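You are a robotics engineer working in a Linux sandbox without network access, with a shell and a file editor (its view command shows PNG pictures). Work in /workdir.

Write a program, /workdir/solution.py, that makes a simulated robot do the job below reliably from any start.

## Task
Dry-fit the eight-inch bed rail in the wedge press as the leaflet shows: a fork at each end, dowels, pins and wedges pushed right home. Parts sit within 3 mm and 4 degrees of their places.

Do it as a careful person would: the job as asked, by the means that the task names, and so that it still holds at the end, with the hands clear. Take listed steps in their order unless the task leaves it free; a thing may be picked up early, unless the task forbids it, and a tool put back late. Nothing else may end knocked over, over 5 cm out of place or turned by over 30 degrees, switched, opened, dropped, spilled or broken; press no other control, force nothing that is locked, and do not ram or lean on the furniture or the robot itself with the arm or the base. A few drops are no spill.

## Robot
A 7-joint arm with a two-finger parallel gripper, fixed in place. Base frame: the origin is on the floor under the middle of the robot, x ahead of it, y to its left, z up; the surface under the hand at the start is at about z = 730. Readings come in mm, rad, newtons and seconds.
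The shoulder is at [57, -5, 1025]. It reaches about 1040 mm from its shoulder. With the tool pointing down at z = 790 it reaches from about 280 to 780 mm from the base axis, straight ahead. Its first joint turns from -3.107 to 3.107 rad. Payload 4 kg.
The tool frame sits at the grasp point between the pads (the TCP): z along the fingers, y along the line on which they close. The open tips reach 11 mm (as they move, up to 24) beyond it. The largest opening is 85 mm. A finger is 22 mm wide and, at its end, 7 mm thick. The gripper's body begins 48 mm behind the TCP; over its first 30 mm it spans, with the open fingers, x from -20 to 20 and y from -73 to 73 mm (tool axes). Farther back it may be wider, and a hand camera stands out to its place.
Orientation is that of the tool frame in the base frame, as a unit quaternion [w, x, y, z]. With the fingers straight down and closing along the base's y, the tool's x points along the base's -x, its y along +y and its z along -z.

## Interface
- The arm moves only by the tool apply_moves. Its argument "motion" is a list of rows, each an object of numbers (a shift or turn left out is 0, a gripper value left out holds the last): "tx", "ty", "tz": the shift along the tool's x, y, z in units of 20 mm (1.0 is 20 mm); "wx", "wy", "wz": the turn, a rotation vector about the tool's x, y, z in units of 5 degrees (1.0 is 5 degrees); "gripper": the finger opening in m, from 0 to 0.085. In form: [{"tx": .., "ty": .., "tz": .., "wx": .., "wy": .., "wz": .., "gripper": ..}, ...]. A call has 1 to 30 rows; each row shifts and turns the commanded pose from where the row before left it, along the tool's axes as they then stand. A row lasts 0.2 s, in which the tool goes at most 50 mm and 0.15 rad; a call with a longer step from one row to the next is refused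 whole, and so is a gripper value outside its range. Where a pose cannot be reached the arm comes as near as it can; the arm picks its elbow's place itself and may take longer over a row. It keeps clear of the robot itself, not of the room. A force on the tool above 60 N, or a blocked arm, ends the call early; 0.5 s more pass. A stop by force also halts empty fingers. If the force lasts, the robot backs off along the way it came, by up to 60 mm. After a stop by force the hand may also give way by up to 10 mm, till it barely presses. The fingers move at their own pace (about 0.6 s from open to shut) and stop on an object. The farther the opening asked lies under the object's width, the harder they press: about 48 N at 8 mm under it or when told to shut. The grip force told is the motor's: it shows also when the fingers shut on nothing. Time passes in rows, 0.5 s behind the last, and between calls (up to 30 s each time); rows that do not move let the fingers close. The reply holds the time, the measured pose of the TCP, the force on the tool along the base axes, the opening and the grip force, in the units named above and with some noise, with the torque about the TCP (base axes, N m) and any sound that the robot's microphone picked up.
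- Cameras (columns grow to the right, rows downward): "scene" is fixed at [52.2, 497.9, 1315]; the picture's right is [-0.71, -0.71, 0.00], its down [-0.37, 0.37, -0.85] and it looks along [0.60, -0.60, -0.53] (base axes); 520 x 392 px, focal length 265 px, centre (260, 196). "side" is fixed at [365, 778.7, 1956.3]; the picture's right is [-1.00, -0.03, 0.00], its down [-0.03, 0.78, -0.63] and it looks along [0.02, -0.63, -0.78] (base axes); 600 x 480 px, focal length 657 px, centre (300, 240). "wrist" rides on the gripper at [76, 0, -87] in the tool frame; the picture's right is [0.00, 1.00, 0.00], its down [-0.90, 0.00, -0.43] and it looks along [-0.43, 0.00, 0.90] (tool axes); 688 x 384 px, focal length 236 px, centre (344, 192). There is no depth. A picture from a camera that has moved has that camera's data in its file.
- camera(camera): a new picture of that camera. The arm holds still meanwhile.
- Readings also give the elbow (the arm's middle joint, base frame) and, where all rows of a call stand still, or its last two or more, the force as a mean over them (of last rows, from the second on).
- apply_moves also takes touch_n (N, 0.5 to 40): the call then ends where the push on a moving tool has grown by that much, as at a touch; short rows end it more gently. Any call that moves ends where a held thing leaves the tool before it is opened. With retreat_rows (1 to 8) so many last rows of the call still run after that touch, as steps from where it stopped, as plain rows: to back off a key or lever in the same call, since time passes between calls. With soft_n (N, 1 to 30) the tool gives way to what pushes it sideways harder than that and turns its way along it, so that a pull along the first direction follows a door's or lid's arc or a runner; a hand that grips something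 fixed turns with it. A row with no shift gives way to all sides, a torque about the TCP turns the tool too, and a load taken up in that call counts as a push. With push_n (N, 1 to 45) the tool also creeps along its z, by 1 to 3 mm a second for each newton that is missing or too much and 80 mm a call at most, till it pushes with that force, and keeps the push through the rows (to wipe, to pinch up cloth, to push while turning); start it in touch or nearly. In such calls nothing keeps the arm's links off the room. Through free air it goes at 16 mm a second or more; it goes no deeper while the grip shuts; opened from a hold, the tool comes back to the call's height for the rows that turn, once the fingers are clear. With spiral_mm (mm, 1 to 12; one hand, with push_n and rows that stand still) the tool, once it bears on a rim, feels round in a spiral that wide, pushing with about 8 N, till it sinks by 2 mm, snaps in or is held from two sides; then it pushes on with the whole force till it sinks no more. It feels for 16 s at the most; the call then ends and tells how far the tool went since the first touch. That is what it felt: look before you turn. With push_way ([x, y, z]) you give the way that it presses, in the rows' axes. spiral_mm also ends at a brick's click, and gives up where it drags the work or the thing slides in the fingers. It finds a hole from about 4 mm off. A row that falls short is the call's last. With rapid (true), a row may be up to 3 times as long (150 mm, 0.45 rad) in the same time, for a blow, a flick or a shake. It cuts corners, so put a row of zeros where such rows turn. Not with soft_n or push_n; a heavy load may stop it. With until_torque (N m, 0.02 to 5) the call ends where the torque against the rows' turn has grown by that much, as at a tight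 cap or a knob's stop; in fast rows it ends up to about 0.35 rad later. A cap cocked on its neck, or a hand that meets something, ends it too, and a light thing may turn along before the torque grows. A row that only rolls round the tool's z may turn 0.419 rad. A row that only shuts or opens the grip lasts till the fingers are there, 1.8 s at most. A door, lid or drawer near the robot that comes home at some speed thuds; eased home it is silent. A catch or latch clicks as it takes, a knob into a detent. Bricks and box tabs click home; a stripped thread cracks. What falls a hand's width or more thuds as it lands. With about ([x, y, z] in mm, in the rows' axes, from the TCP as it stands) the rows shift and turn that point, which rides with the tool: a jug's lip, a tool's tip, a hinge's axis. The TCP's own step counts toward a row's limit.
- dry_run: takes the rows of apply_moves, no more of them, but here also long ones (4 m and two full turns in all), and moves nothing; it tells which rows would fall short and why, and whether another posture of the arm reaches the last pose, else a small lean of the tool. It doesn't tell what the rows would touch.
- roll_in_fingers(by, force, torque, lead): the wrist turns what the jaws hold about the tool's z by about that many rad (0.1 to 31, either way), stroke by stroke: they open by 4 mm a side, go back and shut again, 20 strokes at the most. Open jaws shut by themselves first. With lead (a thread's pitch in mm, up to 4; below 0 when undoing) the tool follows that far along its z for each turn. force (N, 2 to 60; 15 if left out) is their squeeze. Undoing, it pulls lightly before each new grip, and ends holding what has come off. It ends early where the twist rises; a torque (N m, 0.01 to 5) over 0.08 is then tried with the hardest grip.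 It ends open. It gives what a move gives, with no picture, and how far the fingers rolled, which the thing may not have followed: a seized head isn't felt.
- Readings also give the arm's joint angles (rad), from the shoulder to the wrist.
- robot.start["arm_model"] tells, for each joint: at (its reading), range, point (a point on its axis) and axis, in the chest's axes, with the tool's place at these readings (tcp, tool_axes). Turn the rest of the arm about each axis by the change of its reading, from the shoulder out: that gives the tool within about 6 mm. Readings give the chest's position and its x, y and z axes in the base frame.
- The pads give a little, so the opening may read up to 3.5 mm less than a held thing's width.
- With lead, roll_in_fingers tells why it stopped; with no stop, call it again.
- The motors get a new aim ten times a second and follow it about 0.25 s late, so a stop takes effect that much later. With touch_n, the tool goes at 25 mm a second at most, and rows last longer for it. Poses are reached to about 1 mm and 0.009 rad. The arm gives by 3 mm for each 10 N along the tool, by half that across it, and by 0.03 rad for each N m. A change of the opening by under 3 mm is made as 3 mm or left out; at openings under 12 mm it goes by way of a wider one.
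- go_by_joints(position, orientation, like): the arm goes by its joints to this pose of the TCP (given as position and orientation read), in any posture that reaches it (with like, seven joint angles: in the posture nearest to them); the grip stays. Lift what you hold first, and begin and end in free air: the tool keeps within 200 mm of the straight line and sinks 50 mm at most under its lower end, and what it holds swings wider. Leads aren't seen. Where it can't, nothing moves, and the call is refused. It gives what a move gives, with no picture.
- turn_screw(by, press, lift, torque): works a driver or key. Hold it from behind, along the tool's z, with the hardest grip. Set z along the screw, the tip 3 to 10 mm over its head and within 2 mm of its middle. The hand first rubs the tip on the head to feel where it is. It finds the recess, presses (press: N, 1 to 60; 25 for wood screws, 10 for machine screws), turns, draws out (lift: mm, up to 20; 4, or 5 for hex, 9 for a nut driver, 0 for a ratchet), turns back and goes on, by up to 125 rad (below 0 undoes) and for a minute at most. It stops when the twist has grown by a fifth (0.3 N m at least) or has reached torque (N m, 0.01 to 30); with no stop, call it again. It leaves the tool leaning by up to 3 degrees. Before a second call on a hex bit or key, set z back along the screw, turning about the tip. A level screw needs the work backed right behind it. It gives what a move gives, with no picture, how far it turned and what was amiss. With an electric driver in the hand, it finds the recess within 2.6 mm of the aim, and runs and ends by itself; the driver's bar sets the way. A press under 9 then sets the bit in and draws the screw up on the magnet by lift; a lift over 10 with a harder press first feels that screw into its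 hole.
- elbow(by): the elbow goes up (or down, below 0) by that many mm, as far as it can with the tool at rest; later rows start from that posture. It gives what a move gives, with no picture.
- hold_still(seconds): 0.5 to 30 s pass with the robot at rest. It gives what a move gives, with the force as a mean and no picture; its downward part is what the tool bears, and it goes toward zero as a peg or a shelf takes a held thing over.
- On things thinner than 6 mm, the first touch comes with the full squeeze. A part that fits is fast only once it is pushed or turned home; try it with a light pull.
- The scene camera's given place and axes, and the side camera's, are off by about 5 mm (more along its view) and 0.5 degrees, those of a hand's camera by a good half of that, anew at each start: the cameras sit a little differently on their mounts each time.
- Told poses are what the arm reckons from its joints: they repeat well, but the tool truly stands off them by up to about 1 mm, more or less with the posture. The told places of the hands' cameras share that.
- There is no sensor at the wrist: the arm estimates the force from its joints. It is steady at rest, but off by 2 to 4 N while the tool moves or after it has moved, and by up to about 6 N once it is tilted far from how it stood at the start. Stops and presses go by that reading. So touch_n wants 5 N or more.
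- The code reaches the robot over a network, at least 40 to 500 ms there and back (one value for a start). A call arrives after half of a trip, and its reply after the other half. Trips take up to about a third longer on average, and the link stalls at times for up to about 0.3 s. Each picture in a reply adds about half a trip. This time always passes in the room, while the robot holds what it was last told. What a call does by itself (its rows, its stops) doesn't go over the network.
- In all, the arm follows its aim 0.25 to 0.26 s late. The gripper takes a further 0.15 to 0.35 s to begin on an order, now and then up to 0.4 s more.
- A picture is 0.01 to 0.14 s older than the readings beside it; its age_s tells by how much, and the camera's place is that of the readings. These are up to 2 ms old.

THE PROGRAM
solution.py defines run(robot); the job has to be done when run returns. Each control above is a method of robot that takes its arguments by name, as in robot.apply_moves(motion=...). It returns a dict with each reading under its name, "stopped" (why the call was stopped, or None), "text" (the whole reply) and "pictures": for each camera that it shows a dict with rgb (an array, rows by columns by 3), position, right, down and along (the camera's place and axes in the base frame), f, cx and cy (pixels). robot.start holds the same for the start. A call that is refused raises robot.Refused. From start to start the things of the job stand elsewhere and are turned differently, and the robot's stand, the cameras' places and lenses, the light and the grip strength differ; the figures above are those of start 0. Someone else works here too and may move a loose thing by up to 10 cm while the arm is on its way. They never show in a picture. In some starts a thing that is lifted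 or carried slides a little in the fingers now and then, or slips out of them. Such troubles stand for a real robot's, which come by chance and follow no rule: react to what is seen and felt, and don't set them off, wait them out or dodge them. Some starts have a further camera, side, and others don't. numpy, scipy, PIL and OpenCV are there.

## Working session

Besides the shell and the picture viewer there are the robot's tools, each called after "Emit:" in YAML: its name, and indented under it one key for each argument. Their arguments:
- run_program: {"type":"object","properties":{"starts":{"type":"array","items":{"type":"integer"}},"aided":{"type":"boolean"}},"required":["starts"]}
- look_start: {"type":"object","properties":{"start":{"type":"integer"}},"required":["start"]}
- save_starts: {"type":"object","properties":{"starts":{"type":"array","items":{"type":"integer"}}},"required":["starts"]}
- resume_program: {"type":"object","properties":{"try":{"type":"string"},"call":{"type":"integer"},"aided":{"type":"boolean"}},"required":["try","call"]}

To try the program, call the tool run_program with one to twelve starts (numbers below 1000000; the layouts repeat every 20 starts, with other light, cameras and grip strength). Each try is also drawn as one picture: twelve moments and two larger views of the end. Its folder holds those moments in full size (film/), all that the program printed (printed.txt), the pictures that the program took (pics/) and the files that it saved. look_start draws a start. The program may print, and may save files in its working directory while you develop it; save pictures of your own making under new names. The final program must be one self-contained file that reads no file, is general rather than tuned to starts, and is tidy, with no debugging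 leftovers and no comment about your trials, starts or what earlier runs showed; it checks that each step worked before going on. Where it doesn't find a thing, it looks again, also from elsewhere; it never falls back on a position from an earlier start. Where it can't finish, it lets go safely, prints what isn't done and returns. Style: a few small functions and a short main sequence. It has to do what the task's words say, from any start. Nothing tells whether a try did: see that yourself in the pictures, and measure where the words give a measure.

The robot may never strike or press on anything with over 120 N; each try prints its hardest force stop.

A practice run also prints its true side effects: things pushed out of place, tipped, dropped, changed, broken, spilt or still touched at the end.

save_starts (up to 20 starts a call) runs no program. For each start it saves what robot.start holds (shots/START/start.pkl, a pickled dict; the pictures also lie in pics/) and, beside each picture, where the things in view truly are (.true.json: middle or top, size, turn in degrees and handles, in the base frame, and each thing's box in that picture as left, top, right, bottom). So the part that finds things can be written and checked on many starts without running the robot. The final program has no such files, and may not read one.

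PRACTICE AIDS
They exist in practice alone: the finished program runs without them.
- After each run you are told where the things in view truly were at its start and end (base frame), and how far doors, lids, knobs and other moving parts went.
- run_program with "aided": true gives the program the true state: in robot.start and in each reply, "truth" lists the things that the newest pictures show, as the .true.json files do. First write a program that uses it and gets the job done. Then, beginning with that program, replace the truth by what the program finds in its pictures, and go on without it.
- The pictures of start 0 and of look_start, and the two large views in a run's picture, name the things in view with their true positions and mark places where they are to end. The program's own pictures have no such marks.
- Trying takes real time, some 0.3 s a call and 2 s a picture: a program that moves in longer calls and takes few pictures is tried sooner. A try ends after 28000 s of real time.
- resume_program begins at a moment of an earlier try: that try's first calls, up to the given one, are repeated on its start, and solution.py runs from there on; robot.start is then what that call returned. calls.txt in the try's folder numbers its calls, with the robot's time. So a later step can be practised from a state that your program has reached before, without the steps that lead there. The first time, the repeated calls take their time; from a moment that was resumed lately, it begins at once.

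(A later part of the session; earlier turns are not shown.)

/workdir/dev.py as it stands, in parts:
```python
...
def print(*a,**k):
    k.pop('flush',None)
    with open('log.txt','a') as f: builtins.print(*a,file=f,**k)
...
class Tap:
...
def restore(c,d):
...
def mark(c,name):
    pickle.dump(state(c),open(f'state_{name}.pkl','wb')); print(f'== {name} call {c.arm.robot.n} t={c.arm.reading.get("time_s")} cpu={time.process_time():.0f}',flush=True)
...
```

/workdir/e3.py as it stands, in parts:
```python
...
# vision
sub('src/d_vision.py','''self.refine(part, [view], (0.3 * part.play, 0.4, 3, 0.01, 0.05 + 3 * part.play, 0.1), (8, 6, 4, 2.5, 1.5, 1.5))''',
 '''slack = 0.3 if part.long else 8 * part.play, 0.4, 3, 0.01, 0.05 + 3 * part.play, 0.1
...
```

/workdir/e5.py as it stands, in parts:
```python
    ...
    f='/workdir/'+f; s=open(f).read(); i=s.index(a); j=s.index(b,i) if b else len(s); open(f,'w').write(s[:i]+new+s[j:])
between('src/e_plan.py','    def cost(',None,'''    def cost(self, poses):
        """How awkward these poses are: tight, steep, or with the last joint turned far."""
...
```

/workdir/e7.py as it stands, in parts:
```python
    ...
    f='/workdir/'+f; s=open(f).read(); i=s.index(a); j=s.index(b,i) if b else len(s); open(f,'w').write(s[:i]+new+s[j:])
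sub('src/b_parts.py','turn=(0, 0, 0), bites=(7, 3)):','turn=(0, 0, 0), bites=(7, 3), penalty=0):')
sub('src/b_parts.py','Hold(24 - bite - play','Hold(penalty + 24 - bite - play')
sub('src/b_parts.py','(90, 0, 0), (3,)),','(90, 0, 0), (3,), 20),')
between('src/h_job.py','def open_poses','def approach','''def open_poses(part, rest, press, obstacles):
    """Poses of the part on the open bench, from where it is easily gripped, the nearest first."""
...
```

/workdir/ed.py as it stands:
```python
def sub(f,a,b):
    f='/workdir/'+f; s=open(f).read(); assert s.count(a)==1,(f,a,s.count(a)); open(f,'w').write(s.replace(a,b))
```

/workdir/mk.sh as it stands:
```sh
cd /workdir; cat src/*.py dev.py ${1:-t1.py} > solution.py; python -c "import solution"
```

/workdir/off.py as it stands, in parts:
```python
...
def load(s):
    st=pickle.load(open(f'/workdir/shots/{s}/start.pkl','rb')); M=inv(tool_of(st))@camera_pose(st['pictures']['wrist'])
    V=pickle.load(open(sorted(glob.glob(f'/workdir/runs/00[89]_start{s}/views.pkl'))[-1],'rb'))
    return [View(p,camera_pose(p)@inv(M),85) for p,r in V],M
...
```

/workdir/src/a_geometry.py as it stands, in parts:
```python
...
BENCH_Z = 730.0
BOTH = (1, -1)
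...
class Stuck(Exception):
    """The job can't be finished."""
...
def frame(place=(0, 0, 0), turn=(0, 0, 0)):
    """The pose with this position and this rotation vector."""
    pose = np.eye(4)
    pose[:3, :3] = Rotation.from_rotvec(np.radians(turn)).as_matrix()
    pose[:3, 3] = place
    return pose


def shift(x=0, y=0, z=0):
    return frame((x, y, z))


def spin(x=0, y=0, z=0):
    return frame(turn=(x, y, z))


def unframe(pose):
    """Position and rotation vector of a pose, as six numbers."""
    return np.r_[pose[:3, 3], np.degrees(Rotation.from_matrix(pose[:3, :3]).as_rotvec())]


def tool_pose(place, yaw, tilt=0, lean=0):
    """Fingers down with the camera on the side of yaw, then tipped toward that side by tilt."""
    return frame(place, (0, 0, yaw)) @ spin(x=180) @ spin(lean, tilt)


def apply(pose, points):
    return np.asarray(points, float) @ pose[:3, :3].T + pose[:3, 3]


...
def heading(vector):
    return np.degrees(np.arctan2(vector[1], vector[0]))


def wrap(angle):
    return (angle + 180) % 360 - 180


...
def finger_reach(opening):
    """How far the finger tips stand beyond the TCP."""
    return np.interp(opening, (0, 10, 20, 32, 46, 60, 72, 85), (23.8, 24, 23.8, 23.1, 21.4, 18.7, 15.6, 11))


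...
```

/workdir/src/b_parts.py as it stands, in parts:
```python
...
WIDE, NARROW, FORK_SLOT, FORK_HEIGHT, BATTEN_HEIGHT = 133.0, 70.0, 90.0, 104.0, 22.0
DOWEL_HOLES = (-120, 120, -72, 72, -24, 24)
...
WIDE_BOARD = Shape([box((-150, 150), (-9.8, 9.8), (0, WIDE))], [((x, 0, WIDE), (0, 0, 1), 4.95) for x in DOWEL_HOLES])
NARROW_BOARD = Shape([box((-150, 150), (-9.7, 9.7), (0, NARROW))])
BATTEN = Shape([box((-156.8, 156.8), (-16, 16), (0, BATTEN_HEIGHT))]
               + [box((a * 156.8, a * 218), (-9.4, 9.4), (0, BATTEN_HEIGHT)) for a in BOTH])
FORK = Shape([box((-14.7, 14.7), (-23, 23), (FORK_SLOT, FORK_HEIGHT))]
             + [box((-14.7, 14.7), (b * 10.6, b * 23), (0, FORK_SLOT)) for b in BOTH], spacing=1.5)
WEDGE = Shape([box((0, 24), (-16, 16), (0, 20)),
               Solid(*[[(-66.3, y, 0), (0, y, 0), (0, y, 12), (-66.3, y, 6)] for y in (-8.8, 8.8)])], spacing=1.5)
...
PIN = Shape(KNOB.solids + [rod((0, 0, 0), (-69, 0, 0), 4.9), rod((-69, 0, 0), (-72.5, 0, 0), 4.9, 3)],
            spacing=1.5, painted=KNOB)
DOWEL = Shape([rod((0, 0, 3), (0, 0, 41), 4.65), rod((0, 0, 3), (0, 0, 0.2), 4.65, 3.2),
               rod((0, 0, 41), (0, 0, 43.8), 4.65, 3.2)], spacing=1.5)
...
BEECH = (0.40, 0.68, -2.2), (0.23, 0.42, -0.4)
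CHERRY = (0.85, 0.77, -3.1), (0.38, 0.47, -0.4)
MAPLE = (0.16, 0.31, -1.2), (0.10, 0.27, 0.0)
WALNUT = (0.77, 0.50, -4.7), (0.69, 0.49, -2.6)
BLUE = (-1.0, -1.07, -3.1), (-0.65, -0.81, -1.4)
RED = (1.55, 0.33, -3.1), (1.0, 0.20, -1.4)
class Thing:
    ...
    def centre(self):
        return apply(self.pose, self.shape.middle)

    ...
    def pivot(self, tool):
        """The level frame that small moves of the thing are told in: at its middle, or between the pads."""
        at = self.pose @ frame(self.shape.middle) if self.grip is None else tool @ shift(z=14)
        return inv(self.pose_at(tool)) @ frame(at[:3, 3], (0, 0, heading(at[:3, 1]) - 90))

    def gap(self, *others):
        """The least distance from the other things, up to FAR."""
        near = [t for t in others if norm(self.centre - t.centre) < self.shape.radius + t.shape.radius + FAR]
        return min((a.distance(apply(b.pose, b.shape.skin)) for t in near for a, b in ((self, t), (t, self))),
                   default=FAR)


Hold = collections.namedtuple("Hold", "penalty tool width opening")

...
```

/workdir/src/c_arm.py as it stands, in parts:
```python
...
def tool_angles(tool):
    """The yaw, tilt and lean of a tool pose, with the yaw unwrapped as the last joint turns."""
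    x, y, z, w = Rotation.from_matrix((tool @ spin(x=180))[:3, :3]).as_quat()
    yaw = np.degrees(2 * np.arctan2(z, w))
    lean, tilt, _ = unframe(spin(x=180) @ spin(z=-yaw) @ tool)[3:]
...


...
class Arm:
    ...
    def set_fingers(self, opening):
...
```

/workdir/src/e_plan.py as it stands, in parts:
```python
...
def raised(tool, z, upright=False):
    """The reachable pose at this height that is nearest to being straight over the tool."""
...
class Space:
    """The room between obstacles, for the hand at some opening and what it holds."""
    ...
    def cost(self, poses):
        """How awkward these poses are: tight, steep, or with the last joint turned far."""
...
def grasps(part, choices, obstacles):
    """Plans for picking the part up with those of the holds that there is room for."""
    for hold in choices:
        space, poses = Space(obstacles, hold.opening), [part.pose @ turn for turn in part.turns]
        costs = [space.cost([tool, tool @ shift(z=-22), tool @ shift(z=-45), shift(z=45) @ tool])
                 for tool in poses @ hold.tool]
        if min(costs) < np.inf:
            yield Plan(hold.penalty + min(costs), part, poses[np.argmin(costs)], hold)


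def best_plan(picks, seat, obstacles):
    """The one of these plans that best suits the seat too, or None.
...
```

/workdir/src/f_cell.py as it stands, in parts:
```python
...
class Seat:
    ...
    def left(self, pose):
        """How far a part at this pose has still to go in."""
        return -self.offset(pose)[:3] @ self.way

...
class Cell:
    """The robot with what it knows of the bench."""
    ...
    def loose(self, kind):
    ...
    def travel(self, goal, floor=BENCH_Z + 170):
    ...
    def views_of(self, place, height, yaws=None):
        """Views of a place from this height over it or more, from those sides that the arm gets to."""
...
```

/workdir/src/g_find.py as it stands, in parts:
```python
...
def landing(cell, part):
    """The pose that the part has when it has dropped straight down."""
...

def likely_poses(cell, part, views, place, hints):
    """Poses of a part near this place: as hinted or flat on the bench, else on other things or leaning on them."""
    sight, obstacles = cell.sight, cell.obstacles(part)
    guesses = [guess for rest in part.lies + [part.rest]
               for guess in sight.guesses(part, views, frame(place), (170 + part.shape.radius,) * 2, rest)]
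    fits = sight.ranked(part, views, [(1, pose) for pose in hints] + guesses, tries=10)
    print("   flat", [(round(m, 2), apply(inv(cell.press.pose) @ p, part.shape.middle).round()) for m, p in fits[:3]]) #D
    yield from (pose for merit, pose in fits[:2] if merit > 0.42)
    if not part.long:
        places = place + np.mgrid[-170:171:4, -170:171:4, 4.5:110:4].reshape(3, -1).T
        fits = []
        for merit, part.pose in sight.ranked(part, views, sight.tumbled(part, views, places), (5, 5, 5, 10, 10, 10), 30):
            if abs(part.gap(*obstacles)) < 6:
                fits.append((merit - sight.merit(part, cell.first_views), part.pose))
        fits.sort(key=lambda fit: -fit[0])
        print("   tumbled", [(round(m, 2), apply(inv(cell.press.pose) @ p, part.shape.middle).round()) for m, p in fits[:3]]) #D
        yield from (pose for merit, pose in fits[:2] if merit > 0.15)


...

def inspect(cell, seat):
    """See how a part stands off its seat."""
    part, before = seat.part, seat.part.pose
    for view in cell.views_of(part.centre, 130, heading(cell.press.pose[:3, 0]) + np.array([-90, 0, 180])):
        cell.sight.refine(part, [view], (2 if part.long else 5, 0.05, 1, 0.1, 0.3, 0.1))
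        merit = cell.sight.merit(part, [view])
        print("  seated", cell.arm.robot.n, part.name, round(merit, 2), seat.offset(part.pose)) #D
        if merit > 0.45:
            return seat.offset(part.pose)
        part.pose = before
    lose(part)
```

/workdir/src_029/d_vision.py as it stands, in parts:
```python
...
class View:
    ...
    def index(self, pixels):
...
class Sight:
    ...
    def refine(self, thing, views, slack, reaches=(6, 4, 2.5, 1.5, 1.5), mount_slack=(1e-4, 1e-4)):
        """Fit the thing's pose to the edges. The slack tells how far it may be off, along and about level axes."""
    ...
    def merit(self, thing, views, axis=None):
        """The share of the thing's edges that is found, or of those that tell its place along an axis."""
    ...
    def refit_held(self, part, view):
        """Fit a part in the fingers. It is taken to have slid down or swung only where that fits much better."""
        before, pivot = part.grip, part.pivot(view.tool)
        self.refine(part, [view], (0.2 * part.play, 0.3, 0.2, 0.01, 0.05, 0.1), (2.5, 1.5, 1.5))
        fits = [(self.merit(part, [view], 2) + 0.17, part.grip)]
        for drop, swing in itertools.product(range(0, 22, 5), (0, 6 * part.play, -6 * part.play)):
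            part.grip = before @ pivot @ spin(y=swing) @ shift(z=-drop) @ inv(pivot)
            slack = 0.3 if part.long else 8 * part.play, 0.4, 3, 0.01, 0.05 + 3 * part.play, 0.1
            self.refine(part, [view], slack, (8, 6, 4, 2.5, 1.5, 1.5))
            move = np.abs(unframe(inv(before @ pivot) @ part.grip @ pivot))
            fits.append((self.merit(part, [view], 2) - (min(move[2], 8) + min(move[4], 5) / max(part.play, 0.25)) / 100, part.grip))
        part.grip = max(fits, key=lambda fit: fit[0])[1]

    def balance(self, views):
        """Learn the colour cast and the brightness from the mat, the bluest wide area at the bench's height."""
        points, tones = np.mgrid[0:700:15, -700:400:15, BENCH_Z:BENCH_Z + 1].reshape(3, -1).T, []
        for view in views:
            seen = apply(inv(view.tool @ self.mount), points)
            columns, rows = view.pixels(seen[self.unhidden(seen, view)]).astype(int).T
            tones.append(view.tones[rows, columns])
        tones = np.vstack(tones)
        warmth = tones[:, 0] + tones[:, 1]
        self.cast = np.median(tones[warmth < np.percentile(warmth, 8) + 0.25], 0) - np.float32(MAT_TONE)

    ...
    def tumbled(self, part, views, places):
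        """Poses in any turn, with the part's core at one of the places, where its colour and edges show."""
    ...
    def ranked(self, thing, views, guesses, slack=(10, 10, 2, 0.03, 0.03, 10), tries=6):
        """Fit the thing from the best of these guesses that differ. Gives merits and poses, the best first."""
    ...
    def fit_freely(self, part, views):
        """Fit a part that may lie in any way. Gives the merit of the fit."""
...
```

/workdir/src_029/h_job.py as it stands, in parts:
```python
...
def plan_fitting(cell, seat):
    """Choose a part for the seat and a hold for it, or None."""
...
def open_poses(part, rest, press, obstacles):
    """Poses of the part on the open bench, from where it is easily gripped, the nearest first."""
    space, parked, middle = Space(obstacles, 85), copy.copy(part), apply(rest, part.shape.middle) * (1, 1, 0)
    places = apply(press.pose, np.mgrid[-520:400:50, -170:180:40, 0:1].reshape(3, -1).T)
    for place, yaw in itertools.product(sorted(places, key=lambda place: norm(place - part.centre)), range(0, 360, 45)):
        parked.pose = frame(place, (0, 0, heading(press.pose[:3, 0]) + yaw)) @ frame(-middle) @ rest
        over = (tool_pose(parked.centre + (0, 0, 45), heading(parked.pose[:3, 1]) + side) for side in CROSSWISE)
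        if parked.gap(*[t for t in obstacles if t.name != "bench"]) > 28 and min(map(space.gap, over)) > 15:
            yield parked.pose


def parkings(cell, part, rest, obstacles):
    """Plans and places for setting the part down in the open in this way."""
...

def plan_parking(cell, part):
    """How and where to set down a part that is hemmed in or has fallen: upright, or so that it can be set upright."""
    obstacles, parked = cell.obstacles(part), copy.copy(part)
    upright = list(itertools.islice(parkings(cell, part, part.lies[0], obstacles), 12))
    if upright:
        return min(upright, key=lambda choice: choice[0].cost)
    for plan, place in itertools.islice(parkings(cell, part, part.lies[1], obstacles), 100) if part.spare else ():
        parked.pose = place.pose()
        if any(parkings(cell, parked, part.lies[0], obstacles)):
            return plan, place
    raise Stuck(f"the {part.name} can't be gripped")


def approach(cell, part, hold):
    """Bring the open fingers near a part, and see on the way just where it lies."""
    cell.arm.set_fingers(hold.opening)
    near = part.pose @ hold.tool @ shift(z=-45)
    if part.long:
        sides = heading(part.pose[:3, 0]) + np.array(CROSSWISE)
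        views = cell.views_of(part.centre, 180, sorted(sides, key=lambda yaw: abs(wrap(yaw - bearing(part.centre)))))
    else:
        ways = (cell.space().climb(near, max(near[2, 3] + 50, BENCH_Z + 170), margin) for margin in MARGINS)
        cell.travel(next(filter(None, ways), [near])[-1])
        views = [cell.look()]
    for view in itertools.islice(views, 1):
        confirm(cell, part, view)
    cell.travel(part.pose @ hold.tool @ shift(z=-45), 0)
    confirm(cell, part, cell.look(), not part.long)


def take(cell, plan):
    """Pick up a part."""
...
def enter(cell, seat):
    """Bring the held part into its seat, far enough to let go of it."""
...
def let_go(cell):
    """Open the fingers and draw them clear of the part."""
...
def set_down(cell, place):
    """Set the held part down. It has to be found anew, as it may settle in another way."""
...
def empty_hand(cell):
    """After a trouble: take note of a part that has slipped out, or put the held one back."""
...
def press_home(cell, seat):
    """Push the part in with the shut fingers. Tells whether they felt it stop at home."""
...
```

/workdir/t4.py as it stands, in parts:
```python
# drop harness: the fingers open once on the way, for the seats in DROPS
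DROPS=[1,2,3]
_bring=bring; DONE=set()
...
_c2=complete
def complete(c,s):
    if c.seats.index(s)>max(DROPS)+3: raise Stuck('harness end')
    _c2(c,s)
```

```bash
cd /workdir && cat > e8.py <<'E'
from ed import sub
# --- parts
s=open('src/b_parts.py').read()
a=s.index('Hold = collections'); 
s=s[:a]+'''# A hold has the tool's pose in the part's frame. Its play tells how readily the part swings in the fingers.
Hold = collections.namedtuple("Hold", "penalty tool width opening play")

HALF_TURN = [np.eye(4), spin(z=180)]
ROLLS = [spin(x=angle) for angle in (0, 15, -15)]
SPINS = [spin(z=angle) for angle in range(0, 360, 30)]
LENGTHWISE, CROSSWISE = (0, 180), (90, -90)


def holds(pinch, width, bite, yaws=LENGTHWISE, penalty=0, play=0.25):
    """Holds from above that close on this point of a part, with the finger tips going bite beyond it."""
    return [Hold(penalty + abs(tilt) / 2 + 14 - room,
                 tool_pose(pinch, yaw, tilt) @ shift(z=bite - finger_reach(width)), width, width + room, play)
            for tilt in (-30, -25, -20, -10, 0, 10, 20, 25, 30) for yaw in yaws for room in (14, 7)]


def holds_all_round(pinch, width, turn=(0, 0, 0), bites=(7, 3), penalty=0):
    """Holds from all sides that close on this point along the turned y, with the pads' middles or their corners."""
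    spots = [(0, bite) for bite in bites] + [(side * 8.9, 2.2) for side in BOTH]
    return [Hold(penalty + 24 - bite - room + abs(aside) / 3, frame(pinch, turn) @ tool_pose((0, 0, 0), yaw, tilt)
                 @ shift(aside, 0, bite - finger_reach(width)), width, width + room, 0.25)
            for tilt in range(-180, 180, 15) for yaw in LENGTHWISE for room in (12, 5) for aside, bite in spots]


class Part(Thing):
    """A loose thing, with what is known of its kind.

    back: where it is pushed home.  spare: holds that serve only to set it down in the open.
    rise: its height where it is laid out.  falls: the turns in which it may come to lie.
    turns: moves that leave it the same.  axis: that of a round part."""

    def __init__(self, name, shape, colour, back, holds, spare=(), rise=0, falls=(), turns=HALF_TURN, axis=(0, 0, 0)):
        super().__init__(name, shape, colour, rise)
        self.holds, self.spare = [sorted(choices, key=lambda hold: hold.penalty) for choices in (holds, spare or holds)]
        self.lies = [shift(z=-apply(turn, shape.corners)[:, 2].min()) @ turn for turn in [np.eye(4), *falls]]
        self.back, self.turns, self.axis, self.long = back, turns, np.array(axis), shape.radius > 100
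        self.hold, self.origin, self.tried, self.lost = None, None, (), False

    def lay(self):
        """Take out the roll of a round part, and lay the part flat on a side that it nearly lies on."""
        pose = max((self.pose @ spin(*self.axis * angle) for angle in range(360)), key=lambda p: p[2, 2] - p[2, 0])
        up = max(((pose @ turn)[:3, :3] @ rest[2, :3] for turn in self.turns for rest in self.lies), key=lambda v: v[2])
        middle = frame(self.centre)
        self.pose = middle @ spin(*np.degrees(np.cross(up, (0, 0, 1))) * (up[2] > 0.993)) @ inv(middle) @ pose


def make_parts():
    ends = [np.eye(4), frame((0, 0, 44), (0, 180, 0))]
    flips = [frame((0, 0, BATTEN_HEIGHT), turn) for turn in ((180, 0, 0), (0, 180, 0))]
    kinds = {
        Part("wide board", WIDE_BOARD, CHERRY, (0, 0, WIDE), holds((0, 0, WIDE - 17), 20, 17, play=1), rise=4): 1,
        Part("narrow board", NARROW_BOARD, CHERRY, (0, 0, NARROW), holds((0, 0, NARROW - 17), 20, 17, play=1),
             rise=4): 1,
        Part("batten", BATTEN, MAPLE, (0, 0, BATTEN_HEIGHT), holds((0, 0, 15), 32, 9, play=1),
             turns=HALF_TURN + flips): 1,
        Part("fork", FORK, WALNUT, (0, 0, FORK_HEIGHT), holds((0, 0, 90), 46, 13),
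             holds_all_round((0, 0, 90), 46, bites=(12, 5)) + holds_all_round((0, 0, 45), 46, bites=(12, 5))
             + holds_all_round((0, 0, 95), 30, (0, 0, 90), (12, 5)),
             falls=[spin(y=90), spin(x=90), spin(y=180)]): 2,
        Part("wedge", WEDGE, RED, (25, 0, 20), holds((15, 0, 13), 32, 7),
             holds((12, 0, 16), 24, 2.5, CROSSWISE) + holds((12, 0, 16), 24, 2.5, (72, -72, 108, -108), 6)
             + holds_all_round((12, 0, 10), 32) + holds_all_round((12, 0, 16), 24, (0, 0, 90), (3,)),
             falls=[spin(y=90), spin(y=-6.2) @ spin(x=90), spin(y=-6.2) @ spin(x=-90), spin(y=-12) @ spin(x=180)],
             turns=[np.eye(4)]): 2,
        Part("pin", PIN, BLUE, (23.2, 0, 10.7), holds((14, 0, 0), 22, 10) + holds((14, 0, 0), 22, 4.5, penalty=25),
             holds_all_round((11, 0, 0), 22) + holds_all_round((-25, 0, 0), 10, bites=(3,)),
             rise=25, falls=[spin(y=-4.8)], turns=ROLLS, axis=(1, 0, 0)): 2,
        Part("dowel", DOWEL, BEECH, (0, 0, 44),
             holds((0, 0, 33), 10, 10, play=0.01) + holds_all_round((0, 0, 37), 10, bites=(3,), penalty=50),
             holds_all_round((0, 0, 24), 10, bites=(3,)) + holds_all_round((0, 0, 37), 10, bites=(3,))
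             + holds_all_round((0, 0, 22), 44, (90, 0, 0), (3,), 20),
             rise=4, falls=[spin(y=90)], turns=[end @ turn for end in ends for turn in SPINS],
             axis=(0, 0, 1)): len(DOWEL_HOLES)}
    return [copy.copy(part) for part, count in kinds.items() for _ in range(count)]
'''
open('src/b_parts.py','w').write(s)
# --- vision
s=open('src/d_vision.py').read()
a=s.index('        before, pivot = part.grip, part.pivot(view.tool)'); b=s.index('    def balance')
s=s[:a]+'''        before, pivot, play = part.grip, part.pivot(view.tool), part.hold.play
        self.refine(part, [view], (0.2 * play, 0.3, 0.2, 0.01, 0.05, 0.1), (2.5, 1.5, 1.5))
        fits = [(self.merit(part, [view], 2) + 0.17, part.grip)]
        for drop, swing in itertools.product(range(0, 22, 5), (0, 6 * play, -6 * play)):
            part.grip = before @ pivot @ spin(y=swing) @ shift(z=-drop) @ inv(pivot)
            slack = 0.3 if part.long else 8 * play, 0.4, 3, 0.01, 0.05 + 3 * play, 0.1
            self.refine(part, [view], slack, (8, 6, 4, 2.5, 1.5, 1.5))
            move = np.abs(unframe(inv(before @ pivot) @ part.grip @ pivot))
            doubt = (min(move[2], 8) + min(move[4], 5) / max(play, 0.25)) / 100
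            fits.append((self.merit(part, [view], 2) - doubt, part.grip))
        part.grip = max(fits, key=lambda fit: fit[0])[1]

'''+s[b:]
open('src/d_vision.py','w').write(s)
# --- plan
sub('src/e_plan.py','''    """Plans for picking the part up with those of the holds that there is room for."""
    for hold in choices:
        space, poses = Space(obstacles, hold.opening), [part.pose @ turn for turn in part.turns]
        costs = [space.cost([tool, tool @ shift(z=-22), tool @ shift(z=-45), shift(z=45) @ tool])
                 for tool in poses @ hold.tool]
''','''    """Plans for picking the part up with those of the holds that there is room for. What was tried costs more."""
    for hold in choices:
        space, poses = Space(obstacles, hold.opening), [part.pose @ turn for turn in part.turns]
        costs = [space.cost([tool, tool @ shift(z=-22), tool @ shift(z=-45), shift(z=45) @ tool])
                 + sum(12 for old in part.tried if norm(unframe(inv(old) @ tool)) < 18) for tool in poses @ hold.tool]
''')
# --- find
s=open('src/g_find.py').read()
a=s.index('def likely_poses'); b=s.index('def inspect')
s=s[:a]+'''def evidence(cell, part, views, former):
    """How much better these views show the part than the first views do, unless it is at a former place."""
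    stayed = any(norm(part.centre - apply(pose, part.shape.middle)) < part.shape.radius / 2 for pose in former)
    twins = [other for other in cell.obstacles(part) if other.name == part.name]
    if part.gap(*cell.obstacles(part)) > 6 or part.gap(*twins) < -3:
        return 0
    return cell.sight.merit(part, views) - (0.2 if stayed else cell.sight.merit(part, cell.first_views))


def candidates(cell, part, views, place, hints):
    """Lists of poses of a part near this place: as hinted or flat on the bench, then on or against other things."""
    sight = cell.sight
    guesses = [guess for rest in part.lies + [part.rest]
               for guess in sight.guesses(part, views, frame(place), (170 + part.shape.radius,) * 2, rest)]
    yield sight.ranked(part, views, [(1, pose) for pose in hints] + guesses, tries=14)
    if not part.long:
        places = place + np.mgrid[-170:171:4, -170:171:4, 4.5:110:4].reshape(3, -1).T
        yield sight.ranked(part, views, sight.tumbled(part, views, places), (5, 5, 5, 10, 10, 10), 30)


def find(cell, part):
    """Look for a part that has been moved or has fallen: round where it was seen last, then all over the bench."""
    last, former = np.r_[part.centre[:2], BENCH_Z], [pose for pose in (part.pose, part.origin) if pose is not None]
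    hints = former + [landing(cell, part)]
    cell.travel(raised(cell.arm.aim, BENCH_Z + 360, True))
    cell.arm.set_fingers(85)
    for place in [last] + sorted(cell.places(), key=lambda place: norm(place - last)):
        part.pose = None
        views = list(cell.views_of(place, 330))
        for fits in candidates(cell, part, views, place, hints) if views else ():
            fits = [(evidence(cell, part, views, former), part.pose) for _, part.pose in fits]
            print("   flat", [(round(float(m), 2), apply(inv(cell.press.pose) @ p, part.shape.middle).round()) for m, p in sorted(fits, key=lambda fit: -fit[0])[:3]]) #D
            for _, part.pose in sorted((fit for fit in fits if fit[0] > 0.25), key=lambda fit: -fit[0])[:2]:
                close = list(cell.views_of(part.centre, 70 + 1.2 * part.shape.radius)) + views
                print("  find", cell.arm.robot.n, part.name, round((q := copy.copy(part.pose), cell.sight.fit_freely(part, close))[1], 2), round(evidence(cell, part, close, former), 2), apply(inv(cell.press.pose), part.centre), part.pose[2, :3]); part.pose = q #D
                if cell.sight.fit_freely(part, close) > 0.6 and evidence(cell, part, close, former) > 0.3:
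                    part.lost = False
                    return
    part.pose = None
    raise Stuck(f"the {part.name} is not found")


'''+s[b:]
open('src/g_find.py','w').write(s)
# --- job
s=open('src/h_job.py').read()
a=s.index('def plan_parking'); b=s.index('def approach')
s=s[:a]+'''def plan_parking(cell, part):
    """A plan and a spot that set the part down upright, or else so that it can then be gripped better, or None."""
    obstacles, parked = cell.obstacles(part), copy.copy(part)
    upright = list(itertools.islice(parkings(cell, part, part.lies[0], obstacles), 12 * (part.name != "dowel")))
    if upright:
        return min(upright, key=lambda choice: choice[0].cost)
    for rest in part.lies[1:2]:
        for plan, place in itertools.islice(parkings(cell, part, rest, obstacles), 100):
            parked.pose = place.pose()
            if plan_fitting(parked, seat, obstacles) or any(parkings(cell, parked, part.lies[0], obstacles)):
                return plan, place
    return None


'''+s[b:]
open('src/h_job.py','w').write(s)
E
echo
```

```text
(no output)
```

```bash
cd /workdir && python - <<'E'
s=open('e8.py').read()
s=s[:s.index('# --- job')]
a=s.index('                print("  find", cell.arm.robot.n'); b=s.index('                    part.lost = False')
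s=s[:a]+'''                merit = cell.sight.fit_freely(part, close)
                print("  find", cell.arm.robot.n, part.name, round(merit, 2), round(evidence(cell, part, close, former), 2), apply(inv(cell.press.pose), part.centre), part.pose[2, :3]) #D
                if merit > 0.6 and evidence(cell, part, close, former) > 0.3:
'''+s[b:]
s=s.replace('if fit[0] > 0.25)','if fit[0] > 0.2)')
s+="""
s=open('src/h_job.py').read()
a=s.index('def plan_fitting'); b=s.index('def spot')
s=s[:a]+s[b:]
a=s.index('def plan_parking'); b=s.index('def approach')
s=s[:a]+'''def park_upright(cell, part):
    \"\"\"A plan and a spot for setting the part down upright in the open, or None.\"\"\"
    choices = itertools.islice(parkings(cell, part, part.lies[0], cell.obstacles(part)), 12)
    return min(choices, key=lambda choice: choice[0].cost, default=None)


def park_lying(cell, part, seat):
    \"\"\"A plan and a spot for laying a fallen part down so that it can be gripped better, or None.\"\"\"
    obstacles, parked = cell.obstacles(part), copy.copy(part)
    for rest in part.lies[1:2]:
        for plan, parking in itertools.islice(parkings(cell, part, rest, obstacles), 60):
            parked.pose = parking.pose()
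            if plan_fitting(parked, seat, obstacles) or any(parkings(cell, parked, part.lies[0], obstacles)):
                return plan, parking
    return None


def choose(cell, seat):
    \"\"\"The next plan and its goal: the seat, else a spot for a part that is hard to grip or that is in its way.\"\"\"
    parts = cell.loose(seat.kind)
    plans = filter(None, (plan_fitting(part, seat, cell.obstacles(part)) for part in parts))
    plan = next(plans, None) if len(parts) > 2 else min(plans, key=lambda plan: plan.cost, default=None)
    if plan:
        return plan, seat
    beside = sorted((part for part in cell.loose() if 25 > part.gap(*parts) and part not in parts),
                    key=lambda part: part.gap(*parts))
    for choice in itertools.chain((park_upright(cell, part) or park_lying(cell, part, seat) for part in parts),
                                  (park_upright(cell, part) for part in beside)):
        if choice:
            return choice
    raise Stuck(f"the {seat.kind} can't be gripped")


'''+s[b:]
a=s.index('def place(cell'); b=s.index('def complete')
s=s[:a]+'''def fill(cell, seat):
    \"\"\"Put a part into the seat. One that can't be gripped for it is first set down in a better way.\"\"\"
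    for _ in range(5):
        for part in cell.parts:
            if part.lost:
                find(cell, part)
        plan, goal = choose(cell, seat)
        if goal is not seat: print("  PARK", plan.part.name, goal.place[:3, 3], goal.place[2, :3]) #D
        take(cell, plan)
        if goal is seat:
            enter(cell, seat)
            seat.part = plan.part
            return let_go(cell)
        set_down(cell, goal)
    raise Stuck(f"the {seat.kind} can't be gripped for its place")


def is_home(cell, seat):
    \"\"\"Push the part home where that is needed, and check it. A fork that stands aside is to be placed again.\"\"\"
    pushed = seat.kind in ("dowel", "pin", "wedge")
    felt = (pushed or seat.left(seat.part.pose) > 2.5) and press_home(cell, seat)
    if felt and pushed:
        return True
    if abs(inspect(cell, seat)[0]) > 2.3 and seat.kind == "fork":
        seat.part = None
        return False
    return felt or (not pushed and seat.left(seat.part.pose) < 2.5)


'''+s[b:]
s=s.replace('                place(cell, seat)','                fill(cell, seat)')
s=s.replace('(part.play ** 0.5, 0.4, 1, 0.01, 0.7 * part.play, 0.1)','(hold.play ** 0.5, 0.4, 1, 0.01, 0.7 * hold.play, 0.1)')
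s=s.replace('''    approach(cell, part, hold)
''','''    part.tried += (part.pose @ hold.tool,)
    approach(cell, part, hold)
''')
open('src/h_job.py','w').write(s)
open('src/e_plan.py','a').write('''

def plan_fitting(part, seat, obstacles):
    \"\"\"The best plan that takes the part straight to the seat, or None.\"\"\"
    return best_plan(grasps(part, part.holds, obstacles), seat, obstacles)
''')
sub('src/f_cell.py','''    def loose(self, kind):
        return [part for part in self.parts if part.name == kind and all(seat.part is not part for seat in self.seats)]
''','''    def loose(self, kind=None):
        return [part for part in self.parts
                if kind in (None, part.name) and all(seat.part is not part for seat in self.seats)]
''')
sub('dev.py',"'hold','lost','origin')","'hold','lost','origin','tried')")
sub('dev.py',"t.hold=Hold(*t.hold)","t.hold=Hold(*(t.hold+[0.25])[:5])")
"""
open('e8.py','w').write(s)
E
python e8.py && sh mk.sh t1.py && grep -n "\.play" src/*.py | cut -c1-140; cat > o29.py <<'E'
from sh import *
rng=np.random.default_rng(int(sys.argv[1])); res=collections.Counter()
runs=['031_start161','031_start167','031_start168','031_start174','031_start177','031_start172']
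for it in range(int(sys.argv[2])):
    run=runs[it%6]; k0=rng.integers(1,7); d=pickle.load(open(f'runs/{run}/state_{k0}.pkl','rb')); c=Cell(Tap(R)); restore(c,d); part=c.loose('dowel')[0]; seat=c.seats[k0]
    for p in c.loose('dowel')[1:]: c.parts.remove(p); c.sight.things.remove(p)
    P=c.press.pose
    while True:
        x,y=rng.normal((-190,50),(90,80)); part.pose=P@frame((x,y,0),(0,0,rng.uniform(0,360)))@shift(-22)@part.lies[1]
        if y<205 and part.gap(*[t for t in c.obstacles(part) if t.name!='bench'])>0.5: break
    msg=f'{run[-3:]} seat {k0} ({x:.0f},{y:.0f}) yaw {wrap(heading((inv(P)@part.pose)[:3,2])):.0f} gap {part.gap(*[t for t in c.obstacles(part) if t.name!="bench"]):.0f}'; t0=time.time()
    for k in range(5):
        try: plan,sp=choose(c,seat)
        except Stuck: msg+=' STUCK'; res['stuck']+=1; break
        a=tool_angles(plan.pose@plan.hold.tool).round()
        if sp is seat: msg+=f' => seat c{plan.cost:.0f} {a} {tool_angles(seat.pose()@plan.hold.tool).round()}'; res[k]+=1; break
        msg+=f' -> {plan.part.name} {sp.place[:2,3].round()} up{abs(sp.place[2,2]):.0f} c{plan.cost:.0f} {a} w{plan.hold.opening}'; plan.part.pose=sp.pose()
    else: res['loop']+=1
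    print(msg,round(time.time()-t0),flush=True)
print(res)
E
(timeout 560 python o29.py 1 18 > a.txt 2>&1 &  timeout 560 python o29.py 2 18 > b.txt 2>&1; wait); cat a.txt b.txt
```

```text
src/d_vision.py:124:        before, pivot, play = part.grip, part.pivot(view.tool), part.hold.play
src/h_job.py:102:    cell.sight.refine(part, [view], (hold.play ** 0.5, 0.4, 1, 0.01, 0.7 * hold.play, 0.1), (4, 2.5, 1.5, 1.5))
161 seat 3 (-116,76) yaw -18 gap 7 => seat c103 [-153.  -45.   -0.] [-135.   45.    0.] 6
167 seat 4 (-138,79) yaw 10 gap 5 -> wedge [   1. -130.] up1 c1 [-172.   -0.    0.] w38 -> dowel [  58. -130.] up0 c57 [-170.   -0.    0.] w56 => seat c109 [-90.  45.  -0.] [-90. -45.   0.] 61
168 seat 6 (-233,98) yaw 48 gap 21 -> dowel [ 230. -130.] up1 c44 [-42. -30.   0.] w22 => seat c7 [-30.   0.  -0.] [-90.   0.   0.] 7
174 seat 5 (-216,-13) yaw 94 gap 7 STUCK 14
177 seat 1 (-434,-101) yaw -165 gap 11 STUCK 2
172 seat 5 (-228,67) yaw -11 gap 8 -> dowel [330. -10.] up1 c45 [-146.  -30.   -0.] w22 => seat c6 [ 0.  0. -0.] [45.  0.  0.] 12
161 seat 3 (-137,121) yaw -77 gap 6 -> dowel [ -92. -130.] up0 c47 [-212.    0.   -0.] w22 -> dowel [ 380. -170.] up1 c41 [ 45. -30.  -0.] w22 => seat c6 [-15.   0.  -0.] [45. -0. -0.] 33
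167 seat 4 (-290,66) yaw 77 gap 4 -> dowel [-470.  128.] up0 c46 [-13.   0.  -0.] w22 -> dowel [-20. 110.] up1 c43 [-180.  -30.   -0.] w22 => seat c7 [-45.  -0.  -0.] [-90.  -0.   0.] 28
168 seat 5 (-122,-82) yaw 54 gap 7 -> dowel [-136. -146.] up0 c45 [-36.   0.   0.] w22 -> dowel [  30. -170.] up1 c58 [-45.  30.   0.] w22 => seat c6 [-30.   0.  -0.] [-90.   0.   0.] 20
174 seat 4 (-230,112) yaw -83 gap 16 -> dowel [-486.  126.] up0 c46 [ 7. -0.  0.] w22 => seat c98 [-135.  -45.   -0.] [90. 45. -0.] 24
177 seat 6 (-248,50) yaw 114 gap 10 -> dowel [   8. -130.] up0 c65 [-111.    0.    0.] w56 -> dowel [380.  30.] up1 c40 [-135.   45.    0.] w22 => seat c6 [-15.  -0.  -0.] [-135.    0.    0.] 20
172 seat 2 (-318,77) yaw 155 gap 9 -> pin [-445.  150.] up1 c14 [-47. -15. -15.] w34 -> dowel [-504.   54.] up0 c46 [-160.   -0.   -0.] w22 -> dowel [-220.  150.] up1 c40 [ 0. 45.  0.] w22 => seat c21 [-75. -20.  -0.] [-135.  -20.   -0.] 49
161 seat 6 (-201,104) yaw 123 gap 22 -> dowel [-470.   70.] up1 c41 [-192.  -45.   -0.] w22 => seat c6 [-120.    0.   -0.] [45. -0. -0.] 13
167 seat 6 (-53,-72) yaw 131 gap 1 -> dowel [-20. 110.] up1 c41 [ 41. -30.  -0.] w22 => seat c7 [-45.  -0.  -0.] [90.  0. -0.] 9
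168 seat 2 (-221,93) yaw -81 gap 19 -> dowel [  30. -130.] up1 c42 [-171.  -30.    0.] w22 => seat c21 [ 60. -20.  -0.] [-90. -20.   0.] 12
174 seat 3 (-291,-37) yaw 77 gap 9 -> dowel [-520.  -32.] up0 c45 [-13.  -0.   0.] w22 => seat c97 [-0. 60.  0.] [ 90. -30.  -0.] 47
177 seat 2 (-195,91) yaw 106 gap 14 => seat c99 [-29.  45.  -0.] [-135.  -45.    0.] 3
172 seat 1 (-211,84) yaw 54 gap 18 -> dowel [-454.   94.] up0 c46 [-81.  -0.   0.] w22 -> dowel [330. -10.] up1 c41 [-180.  -30.   -0.] w22 => seat c24 [ 60. -20.  -0.] [ 45. -20.   0.] 36
Counter({1: 7, 2: 6, 0: 2, 'stuck': 2, 3: 1})
161 seat 6 (-237,17) yaw 33 gap 4 -> dowel [ -92. -130.] up0 c47 [-102.  -15.   -0.] w22 -> dowel [ 380. -170.] up1 c41 [ 45. -30.  -0.] w22 => seat c6 [-15.   0.  -0.] [45. -0. -0.] 43
167 seat 2 (-28,142) yaw 68 gap 1 -> dowel [ -42. -130.] up0 c46 [-22.   0.  -0.] w22 -> dowel [  30. -130.] up1 c41 [ 90. -30.  -0.] w22 => seat c21 [ 60. -20.  -0.] [-90. -20.   0.] 31
168 seat 6 (-218,24) yaw -119 gap 5 STUCK 12
174 seat 1 (-245,60) yaw 67 gap 4 -> dowel [-486.  126.] up0 c48 [-23.  -0.   0.] w22 => seat c101 [-135.  -45.   -0.] [-90.  45.   0.] 27
177 seat 2 (-173,76) yaw -81 gap 1 -> dowel [380. -10.] up1 c41 [-36.  30.  -0.] w22 => seat c21 [ 30. -20.  -0.] [-135.  -20.    0.] 8
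172 seat 3 (-205,119) yaw -50 gap 30 -> dowel [330. -10.] up1 c41 [-185.  -45.   -0.] w22 => seat c6 [ 0.  0. -0.] [45.  0.  0.] 12
161 seat 2 (-168,194) yaw -61 gap 28 -> dowel [ 330. -170.] up1 c44 [-16. -30.   0.] w22 => seat c21 [ 75. -20.  -0.] [-135.  -20.    0.] 13
167 seat 3 (-88,133) yaw 164 gap 8 -> dowel [-20. 110.] up1 c43 [ 74. -30.  -0.] w22 => seat c7 [-45.  -0.  -0.] [90.  0. -0.] 11
168 seat 2 (24,72) yaw 147 gap 3 => seat c100 [57. 45. -0.] [-90. -45.   0.] 5
174 seat 6 (-259,102) yaw 65 gap 3 -> dowel [-486.  126.] up0 c46 [-25.  -0.   0.] w22 -> dowel [-470.  150.] up1 c40 [45. 45. -0.] w22 => seat c6 [-75.   0.  -0.] [90. -0. -0.] 30
177 seat 5 (-31,78) yaw 15 gap 5 -> dowel [   8. -130.] up0 c60 [-210.   -0.    0.] w56 -> dowel [380.  30.] up1 c40 [-135.   45.    0.] w22 => seat c6 [-15.  -0.  -0.] [-135.    0.    0.] 23
172 seat 4 (-215,-5) yaw -78 gap 5 STUCK 14
161 seat 1 (-173,140) yaw 161 gap 20 => seat c101 [-154.  -45.   -0.] [-135.   45.    0.] 9
167 seat 1 (-229,-6) yaw 159 gap 8 -> dowel [ 180. -130.] up1 c45 [-111.  -30.    0.] w22 => seat c24 [ 60. -20.  -0.] [ 90. -20.  -0.] 18
168 seat 5 (-158,-107) yaw -74 gap 27 -> dowel [-136. -146.] up0 c63 [106.  -0.  -0.] w56 -> dowel [  30. -170.] up1 c58 [-45.  30.   0.] w22 => seat c6 [-30.   0.  -0.] [-90.   0.   0.] 21
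174 seat 2 (-238,-58) yaw -142 gap 7 -> dowel [ -92. -130.] up0 c48 [-52.  -0.   0.] w22 -> dowel [  30. -170.] up1 c42 [ 90. -30.  -0.] w22 => seat c21 [ 90. -20.  -0.] [-90. -20.   0.] 38
177 seat 1 (-316,84) yaw 169 gap 10 -> dowel [   8. -130.] up0 c48 [-146.   -0.    0.] w22 => seat c101 [ 45. -45.  -0.] [-135.   45.    0.] 13
172 seat 6 (-234,52) yaw -111 gap 12 -> dowel [-454.   94.] up0 c47 [-66.  15.   0.] w22 -> dowel [330. -10.] up1 c41 [-180.  -30.   -0.] w22 => seat c6 [ 0.  0. -0.] [45.  0.  0.] 34
Counter({2: 7, 1: 7, 'stuck': 2, 0: 2})
```

```bash
cd /workdir && python - <<'E'
from ed import sub
sub('src/h_job.py','np.mgrid[-520:400:50,','np.mgrid[-520:340:50,')
sub('t4.py','DROPS=[1,2,3]','DROPS=[1,2,3,4,5,6]')
sub('t4.py','''    if c.seats.index(s)>max(DROPS)+3: raise Stuck('harness end')
    _c2(c,s)''','''    if c.seats.index(s)>max(DROPS): raise Stuck('harness end')
    try: _c2(c,s)
    except Stuck as e:
        print('GAVE UP',c.arm.robot.n,e); mark(c,f'stuck{c.seats.index(s)}'); empty_hand(c)
        for p in c.loose(s.kind)[:1]:
            p.lost=False; s.part=p
_loose=Cell.loose
def loose(c,kind=None):
    L=_loose(c,kind); return [p for p in L if p.tried and kind] or L
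Cell.loose=loose''')
E
sh mk.sh t4.py
```

```text
(no output)
```

Emit:
run_program:
  starts: [180,183,185]
  aided: true

```text
start 180: the program ran to its end; ended at 1162 s after 525 calls; force stops 1, the hardest at 60 N; side effects: none; picture: runs/032_start180/film.png
truly, at the start (base frame, mm): wide cherry board middle [445.0, 296.0, 805.0], turned 0.0 degrees; narrow cherry board middle [445.0, 224.0, 773.0], turned 0.0 degrees; shouldered batten middle [268.0, -85.0, 741.0], turned -90.0 degrees; walnut fork middle [396.0, -468.0, 782.0], turned 128.0 degrees; steel pin middle [445.0, -344.0, 755.0], turned -90.0 degrees; red wedge middle [371.0, -20.0, 740.0], turned 98.0 degrees; walnut fork middle [484.0, -497.0, 782.0], turned -67.0 degrees; steel pin middle [445.0, -397.0, 755.0], turned -90.0 degrees; red wedge middle [361.0, -191.0, 740.0], turned -109.0 degrees; fluted dowel middle [298.0, -346.0, 756.0], turned -90.0 degrees; fluted dowel middle [298.0, -390.0, 756.0], turned -90.0 degrees; fluted dowel middle [298.0, -434.0, 756.0], turned -90.0 degrees; fluted dowel middle [342.0, -346.0, 756.0], turned -90.0 degrees; fluted dowel middle [342.0, -390.0, 756.0], turned -90.0 degrees; fluted dowel middle [342.0, -434.0, 756.0], turned -90.0 degrees; rail leaflet middle [641.0, -476.0, 863.0], turned -91.0 degrees
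truly, at the end (base frame, mm): wide cherry board middle [467.0, -65.0, 815.0], turned -90.0 degrees; narrow cherry board middle [445.0, 224.0, 773.0], turned 0.0 degrees; shouldered batten middle [268.0, -85.0, 741.0], turned -90.0 degrees; walnut fork middle [396.0, -468.0, 782.0], turned 128.0 degrees; steel pin middle [445.0, -344.0, 755.0], turned -90.0 degrees; red wedge middle [371.0, -20.0, 740.0], turned 98.0 degrees; walnut fork middle [484.0, -497.0, 782.0], turned -67.0 degrees; steel pin middle [445.0, -397.0, 755.0], turned -90.0 degrees; red wedge middle [361.0, -191.0, 740.0], turned -109.0 degrees; fluted dowel middle [467.0, -185.0, 881.0], turned 19.0 degrees; fluted dowel middle [467.0, -137.0, 881.0], turned 105.0 degrees; fluted dowel middle [467.0, -89.0, 881.0], turned -123.0 degrees; fluted dowel middle [467.0, 55.0, 881.0], turned -133.0 degrees; fluted dowel middle [467.0, 7.0, 881.0], turned 107.0 degrees; fluted dowel middle [467.0, -41.0, 881.0], turned -13.0 degrees
Stopped: harness end. Not fitted: narrow board, fork, fork, batten, pin, pin, wedge, wedge.

start 183: the program ran to its end; ended at 2851 s after 1040 calls; force stops 2, the hardest at 60 N; side effects: none; picture: runs/032_start183/film.png
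truly, at the start (base frame, mm): wide cherry board middle [630.0, -141.0, 805.0], turned -45.0 degrees; narrow cherry board middle [579.0, -192.0, 773.0], turned -45.0 degrees; shouldered batten middle [277.0, -270.0, 741.0], turned -136.0 degrees; walnut fork middle [46.0, -688.0, 782.0], turned -125.0 degrees; steel pin middle [178.0, -593.0, 755.0], turned -135.0 degrees; red wedge middle [384.0, -250.0, 740.0], turned -133.0 degrees; walnut fork middle [102.0, -740.0, 782.0], turned -138.0 degrees; steel pin middle [140.0, -630.0, 755.0], turned -135.0 degrees; red wedge middle [188.0, -504.0, 740.0], turned 114.0 degrees; fluted dowel middle [72.0, -491.0, 756.0], turned -135.0 degrees; fluted dowel middle [41.0, -522.0, 756.0], turned -135.0 degrees; fluted dowel middle [10.0, -553.0, 756.0], turned -135.0 degrees; fluted dowel middle [103.0, -522.0, 756.0], turned -135.0 degrees; fluted dowel middle [72.0, -553.0, 756.0], turned -135.0 degrees; fluted dowel middle [41.0, -584.0, 756.0], turned -135.0 degrees
truly, at the end (base frame, mm): wide cherry board middle [391.0, -411.0, 815.0], turned -135.0 degrees; narrow cherry board middle [579.0, -192.0, 773.0], turned -45.0 degrees; shouldered batten middle [277.0, -270.0, 741.0], turned -136.0 degrees; walnut fork middle [46.0, -688.0, 782.0], turned -125.0 degrees; steel pin middle [178.0, -593.0, 755.0], turned -135.0 degrees; red wedge middle [384.0, -250.0, 740.0], turned -133.0 degrees; walnut fork middle [102.0, -740.0, 782.0], turned -138.0 degrees; steel pin middle [140.0, -630.0, 755.0], turned -135.0 degrees; red wedge middle [188.0, -504.0, 740.0], turned 114.0 degrees; fluted dowel middle [306.0, -496.0, 881.0], turned 58.0 degrees; fluted dowel middle [340.0, -462.0, 881.0], turned 150.0 degrees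; fluted dowel middle [408.0, -394.0, 881.0], turned -30.0 degrees; fluted dowel middle [476.0, -326.0, 881.0], turned -13.0 degrees; fluted dowel middle [296.0, -480.0, 769.0], turned 176.0 degrees; fluted dowel middle [26.0, -601.0, 747.0], turned 67.0 degrees
Stopped: harness end. Not fitted: narrow board, fork, fork, batten, pin, pin, wedge, wedge.

start 185: the program ran to its end; ended at 1835 s after 740 calls; force stops 1, the hardest at 60 N; side effects: none; picture: runs/032_start185/film.png
truly, at the start (base frame, mm): wide cherry board middle [665.0, -35.0, 805.0], turned -45.0 degrees; narrow cherry board middle [614.0, -85.0, 773.0], turned -45.0 degrees; shouldered batten middle [260.0, -201.0, 741.0], turned 48.0 degrees; walnut fork middle [87.0, -546.0, 782.0], turned -117.0 degrees; steel pin middle [213.0, -487.0, 755.0], turned -135.0 degrees; red wedge middle [408.0, -157.0, 740.0], turned 38.0 degrees; walnut fork middle [160.0, -616.0, 782.0], turned -124.0 degrees; steel pin middle [176.0, -524.0, 755.0], turned -135.0 degrees; red wedge middle [325.0, -258.0, 740.0], turned -136.0 degrees; fluted dowel middle [108.0, -385.0, 756.0], turned -135.0 degrees; fluted dowel middle [76.0, -416.0, 756.0], turned -135.0 degrees; fluted dowel middle [45.0, -447.0, 756.0], turned -135.0 degrees; fluted dowel middle [139.0, -416.0, 756.0], turned -135.0 degrees; fluted dowel middle [108.0, -447.0, 756.0], turned -135.0 degrees; fluted dowel middle [76.0, -478.0, 756.0], turned -135.0 degrees
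truly, at the end (base frame, mm): wide cherry board middle [425.0, -306.0, 815.0], turned 45.0 degrees; narrow cherry board middle [614.0, -85.0, 773.0], turned -45.0 degrees; shouldered batten middle [260.0, -201.0, 741.0], turned 48.0 degrees; walnut fork middle [87.0, -546.0, 782.0], turned -117.0 degrees; steel pin middle [207.0, -479.0, 759.0], turned -139.0 degrees; red wedge middle [408.0, -157.0, 740.0], turned 38.0 degrees; walnut fork middle [160.0, -616.0, 782.0], turned -124.0 degrees; steel pin middle [176.0, -524.0, 755.0], turned -135.0 degrees; red wedge middle [325.0, -258.0, 740.0], turned -136.0 degrees; fluted dowel middle [340.0, -391.0, 881.0], turned 59.0 degrees; fluted dowel middle [374.0, -357.0, 881.0], turned 97.0 degrees; fluted dowel middle [442.0, -289.0, 881.0], turned 31.0 degrees; fluted dowel middle [510.0, -221.0, 881.0], turned -140.0 degrees; fluted dowel middle [476.0, -255.0, 881.0], turned -78.0 degrees; fluted dowel middle [408.0, -323.0, 881.0], turned -91.0 degrees
Stopped: harness end. Not fitted: narrow board, fork, fork, batten, pin, pin, wedge, wedge.
```

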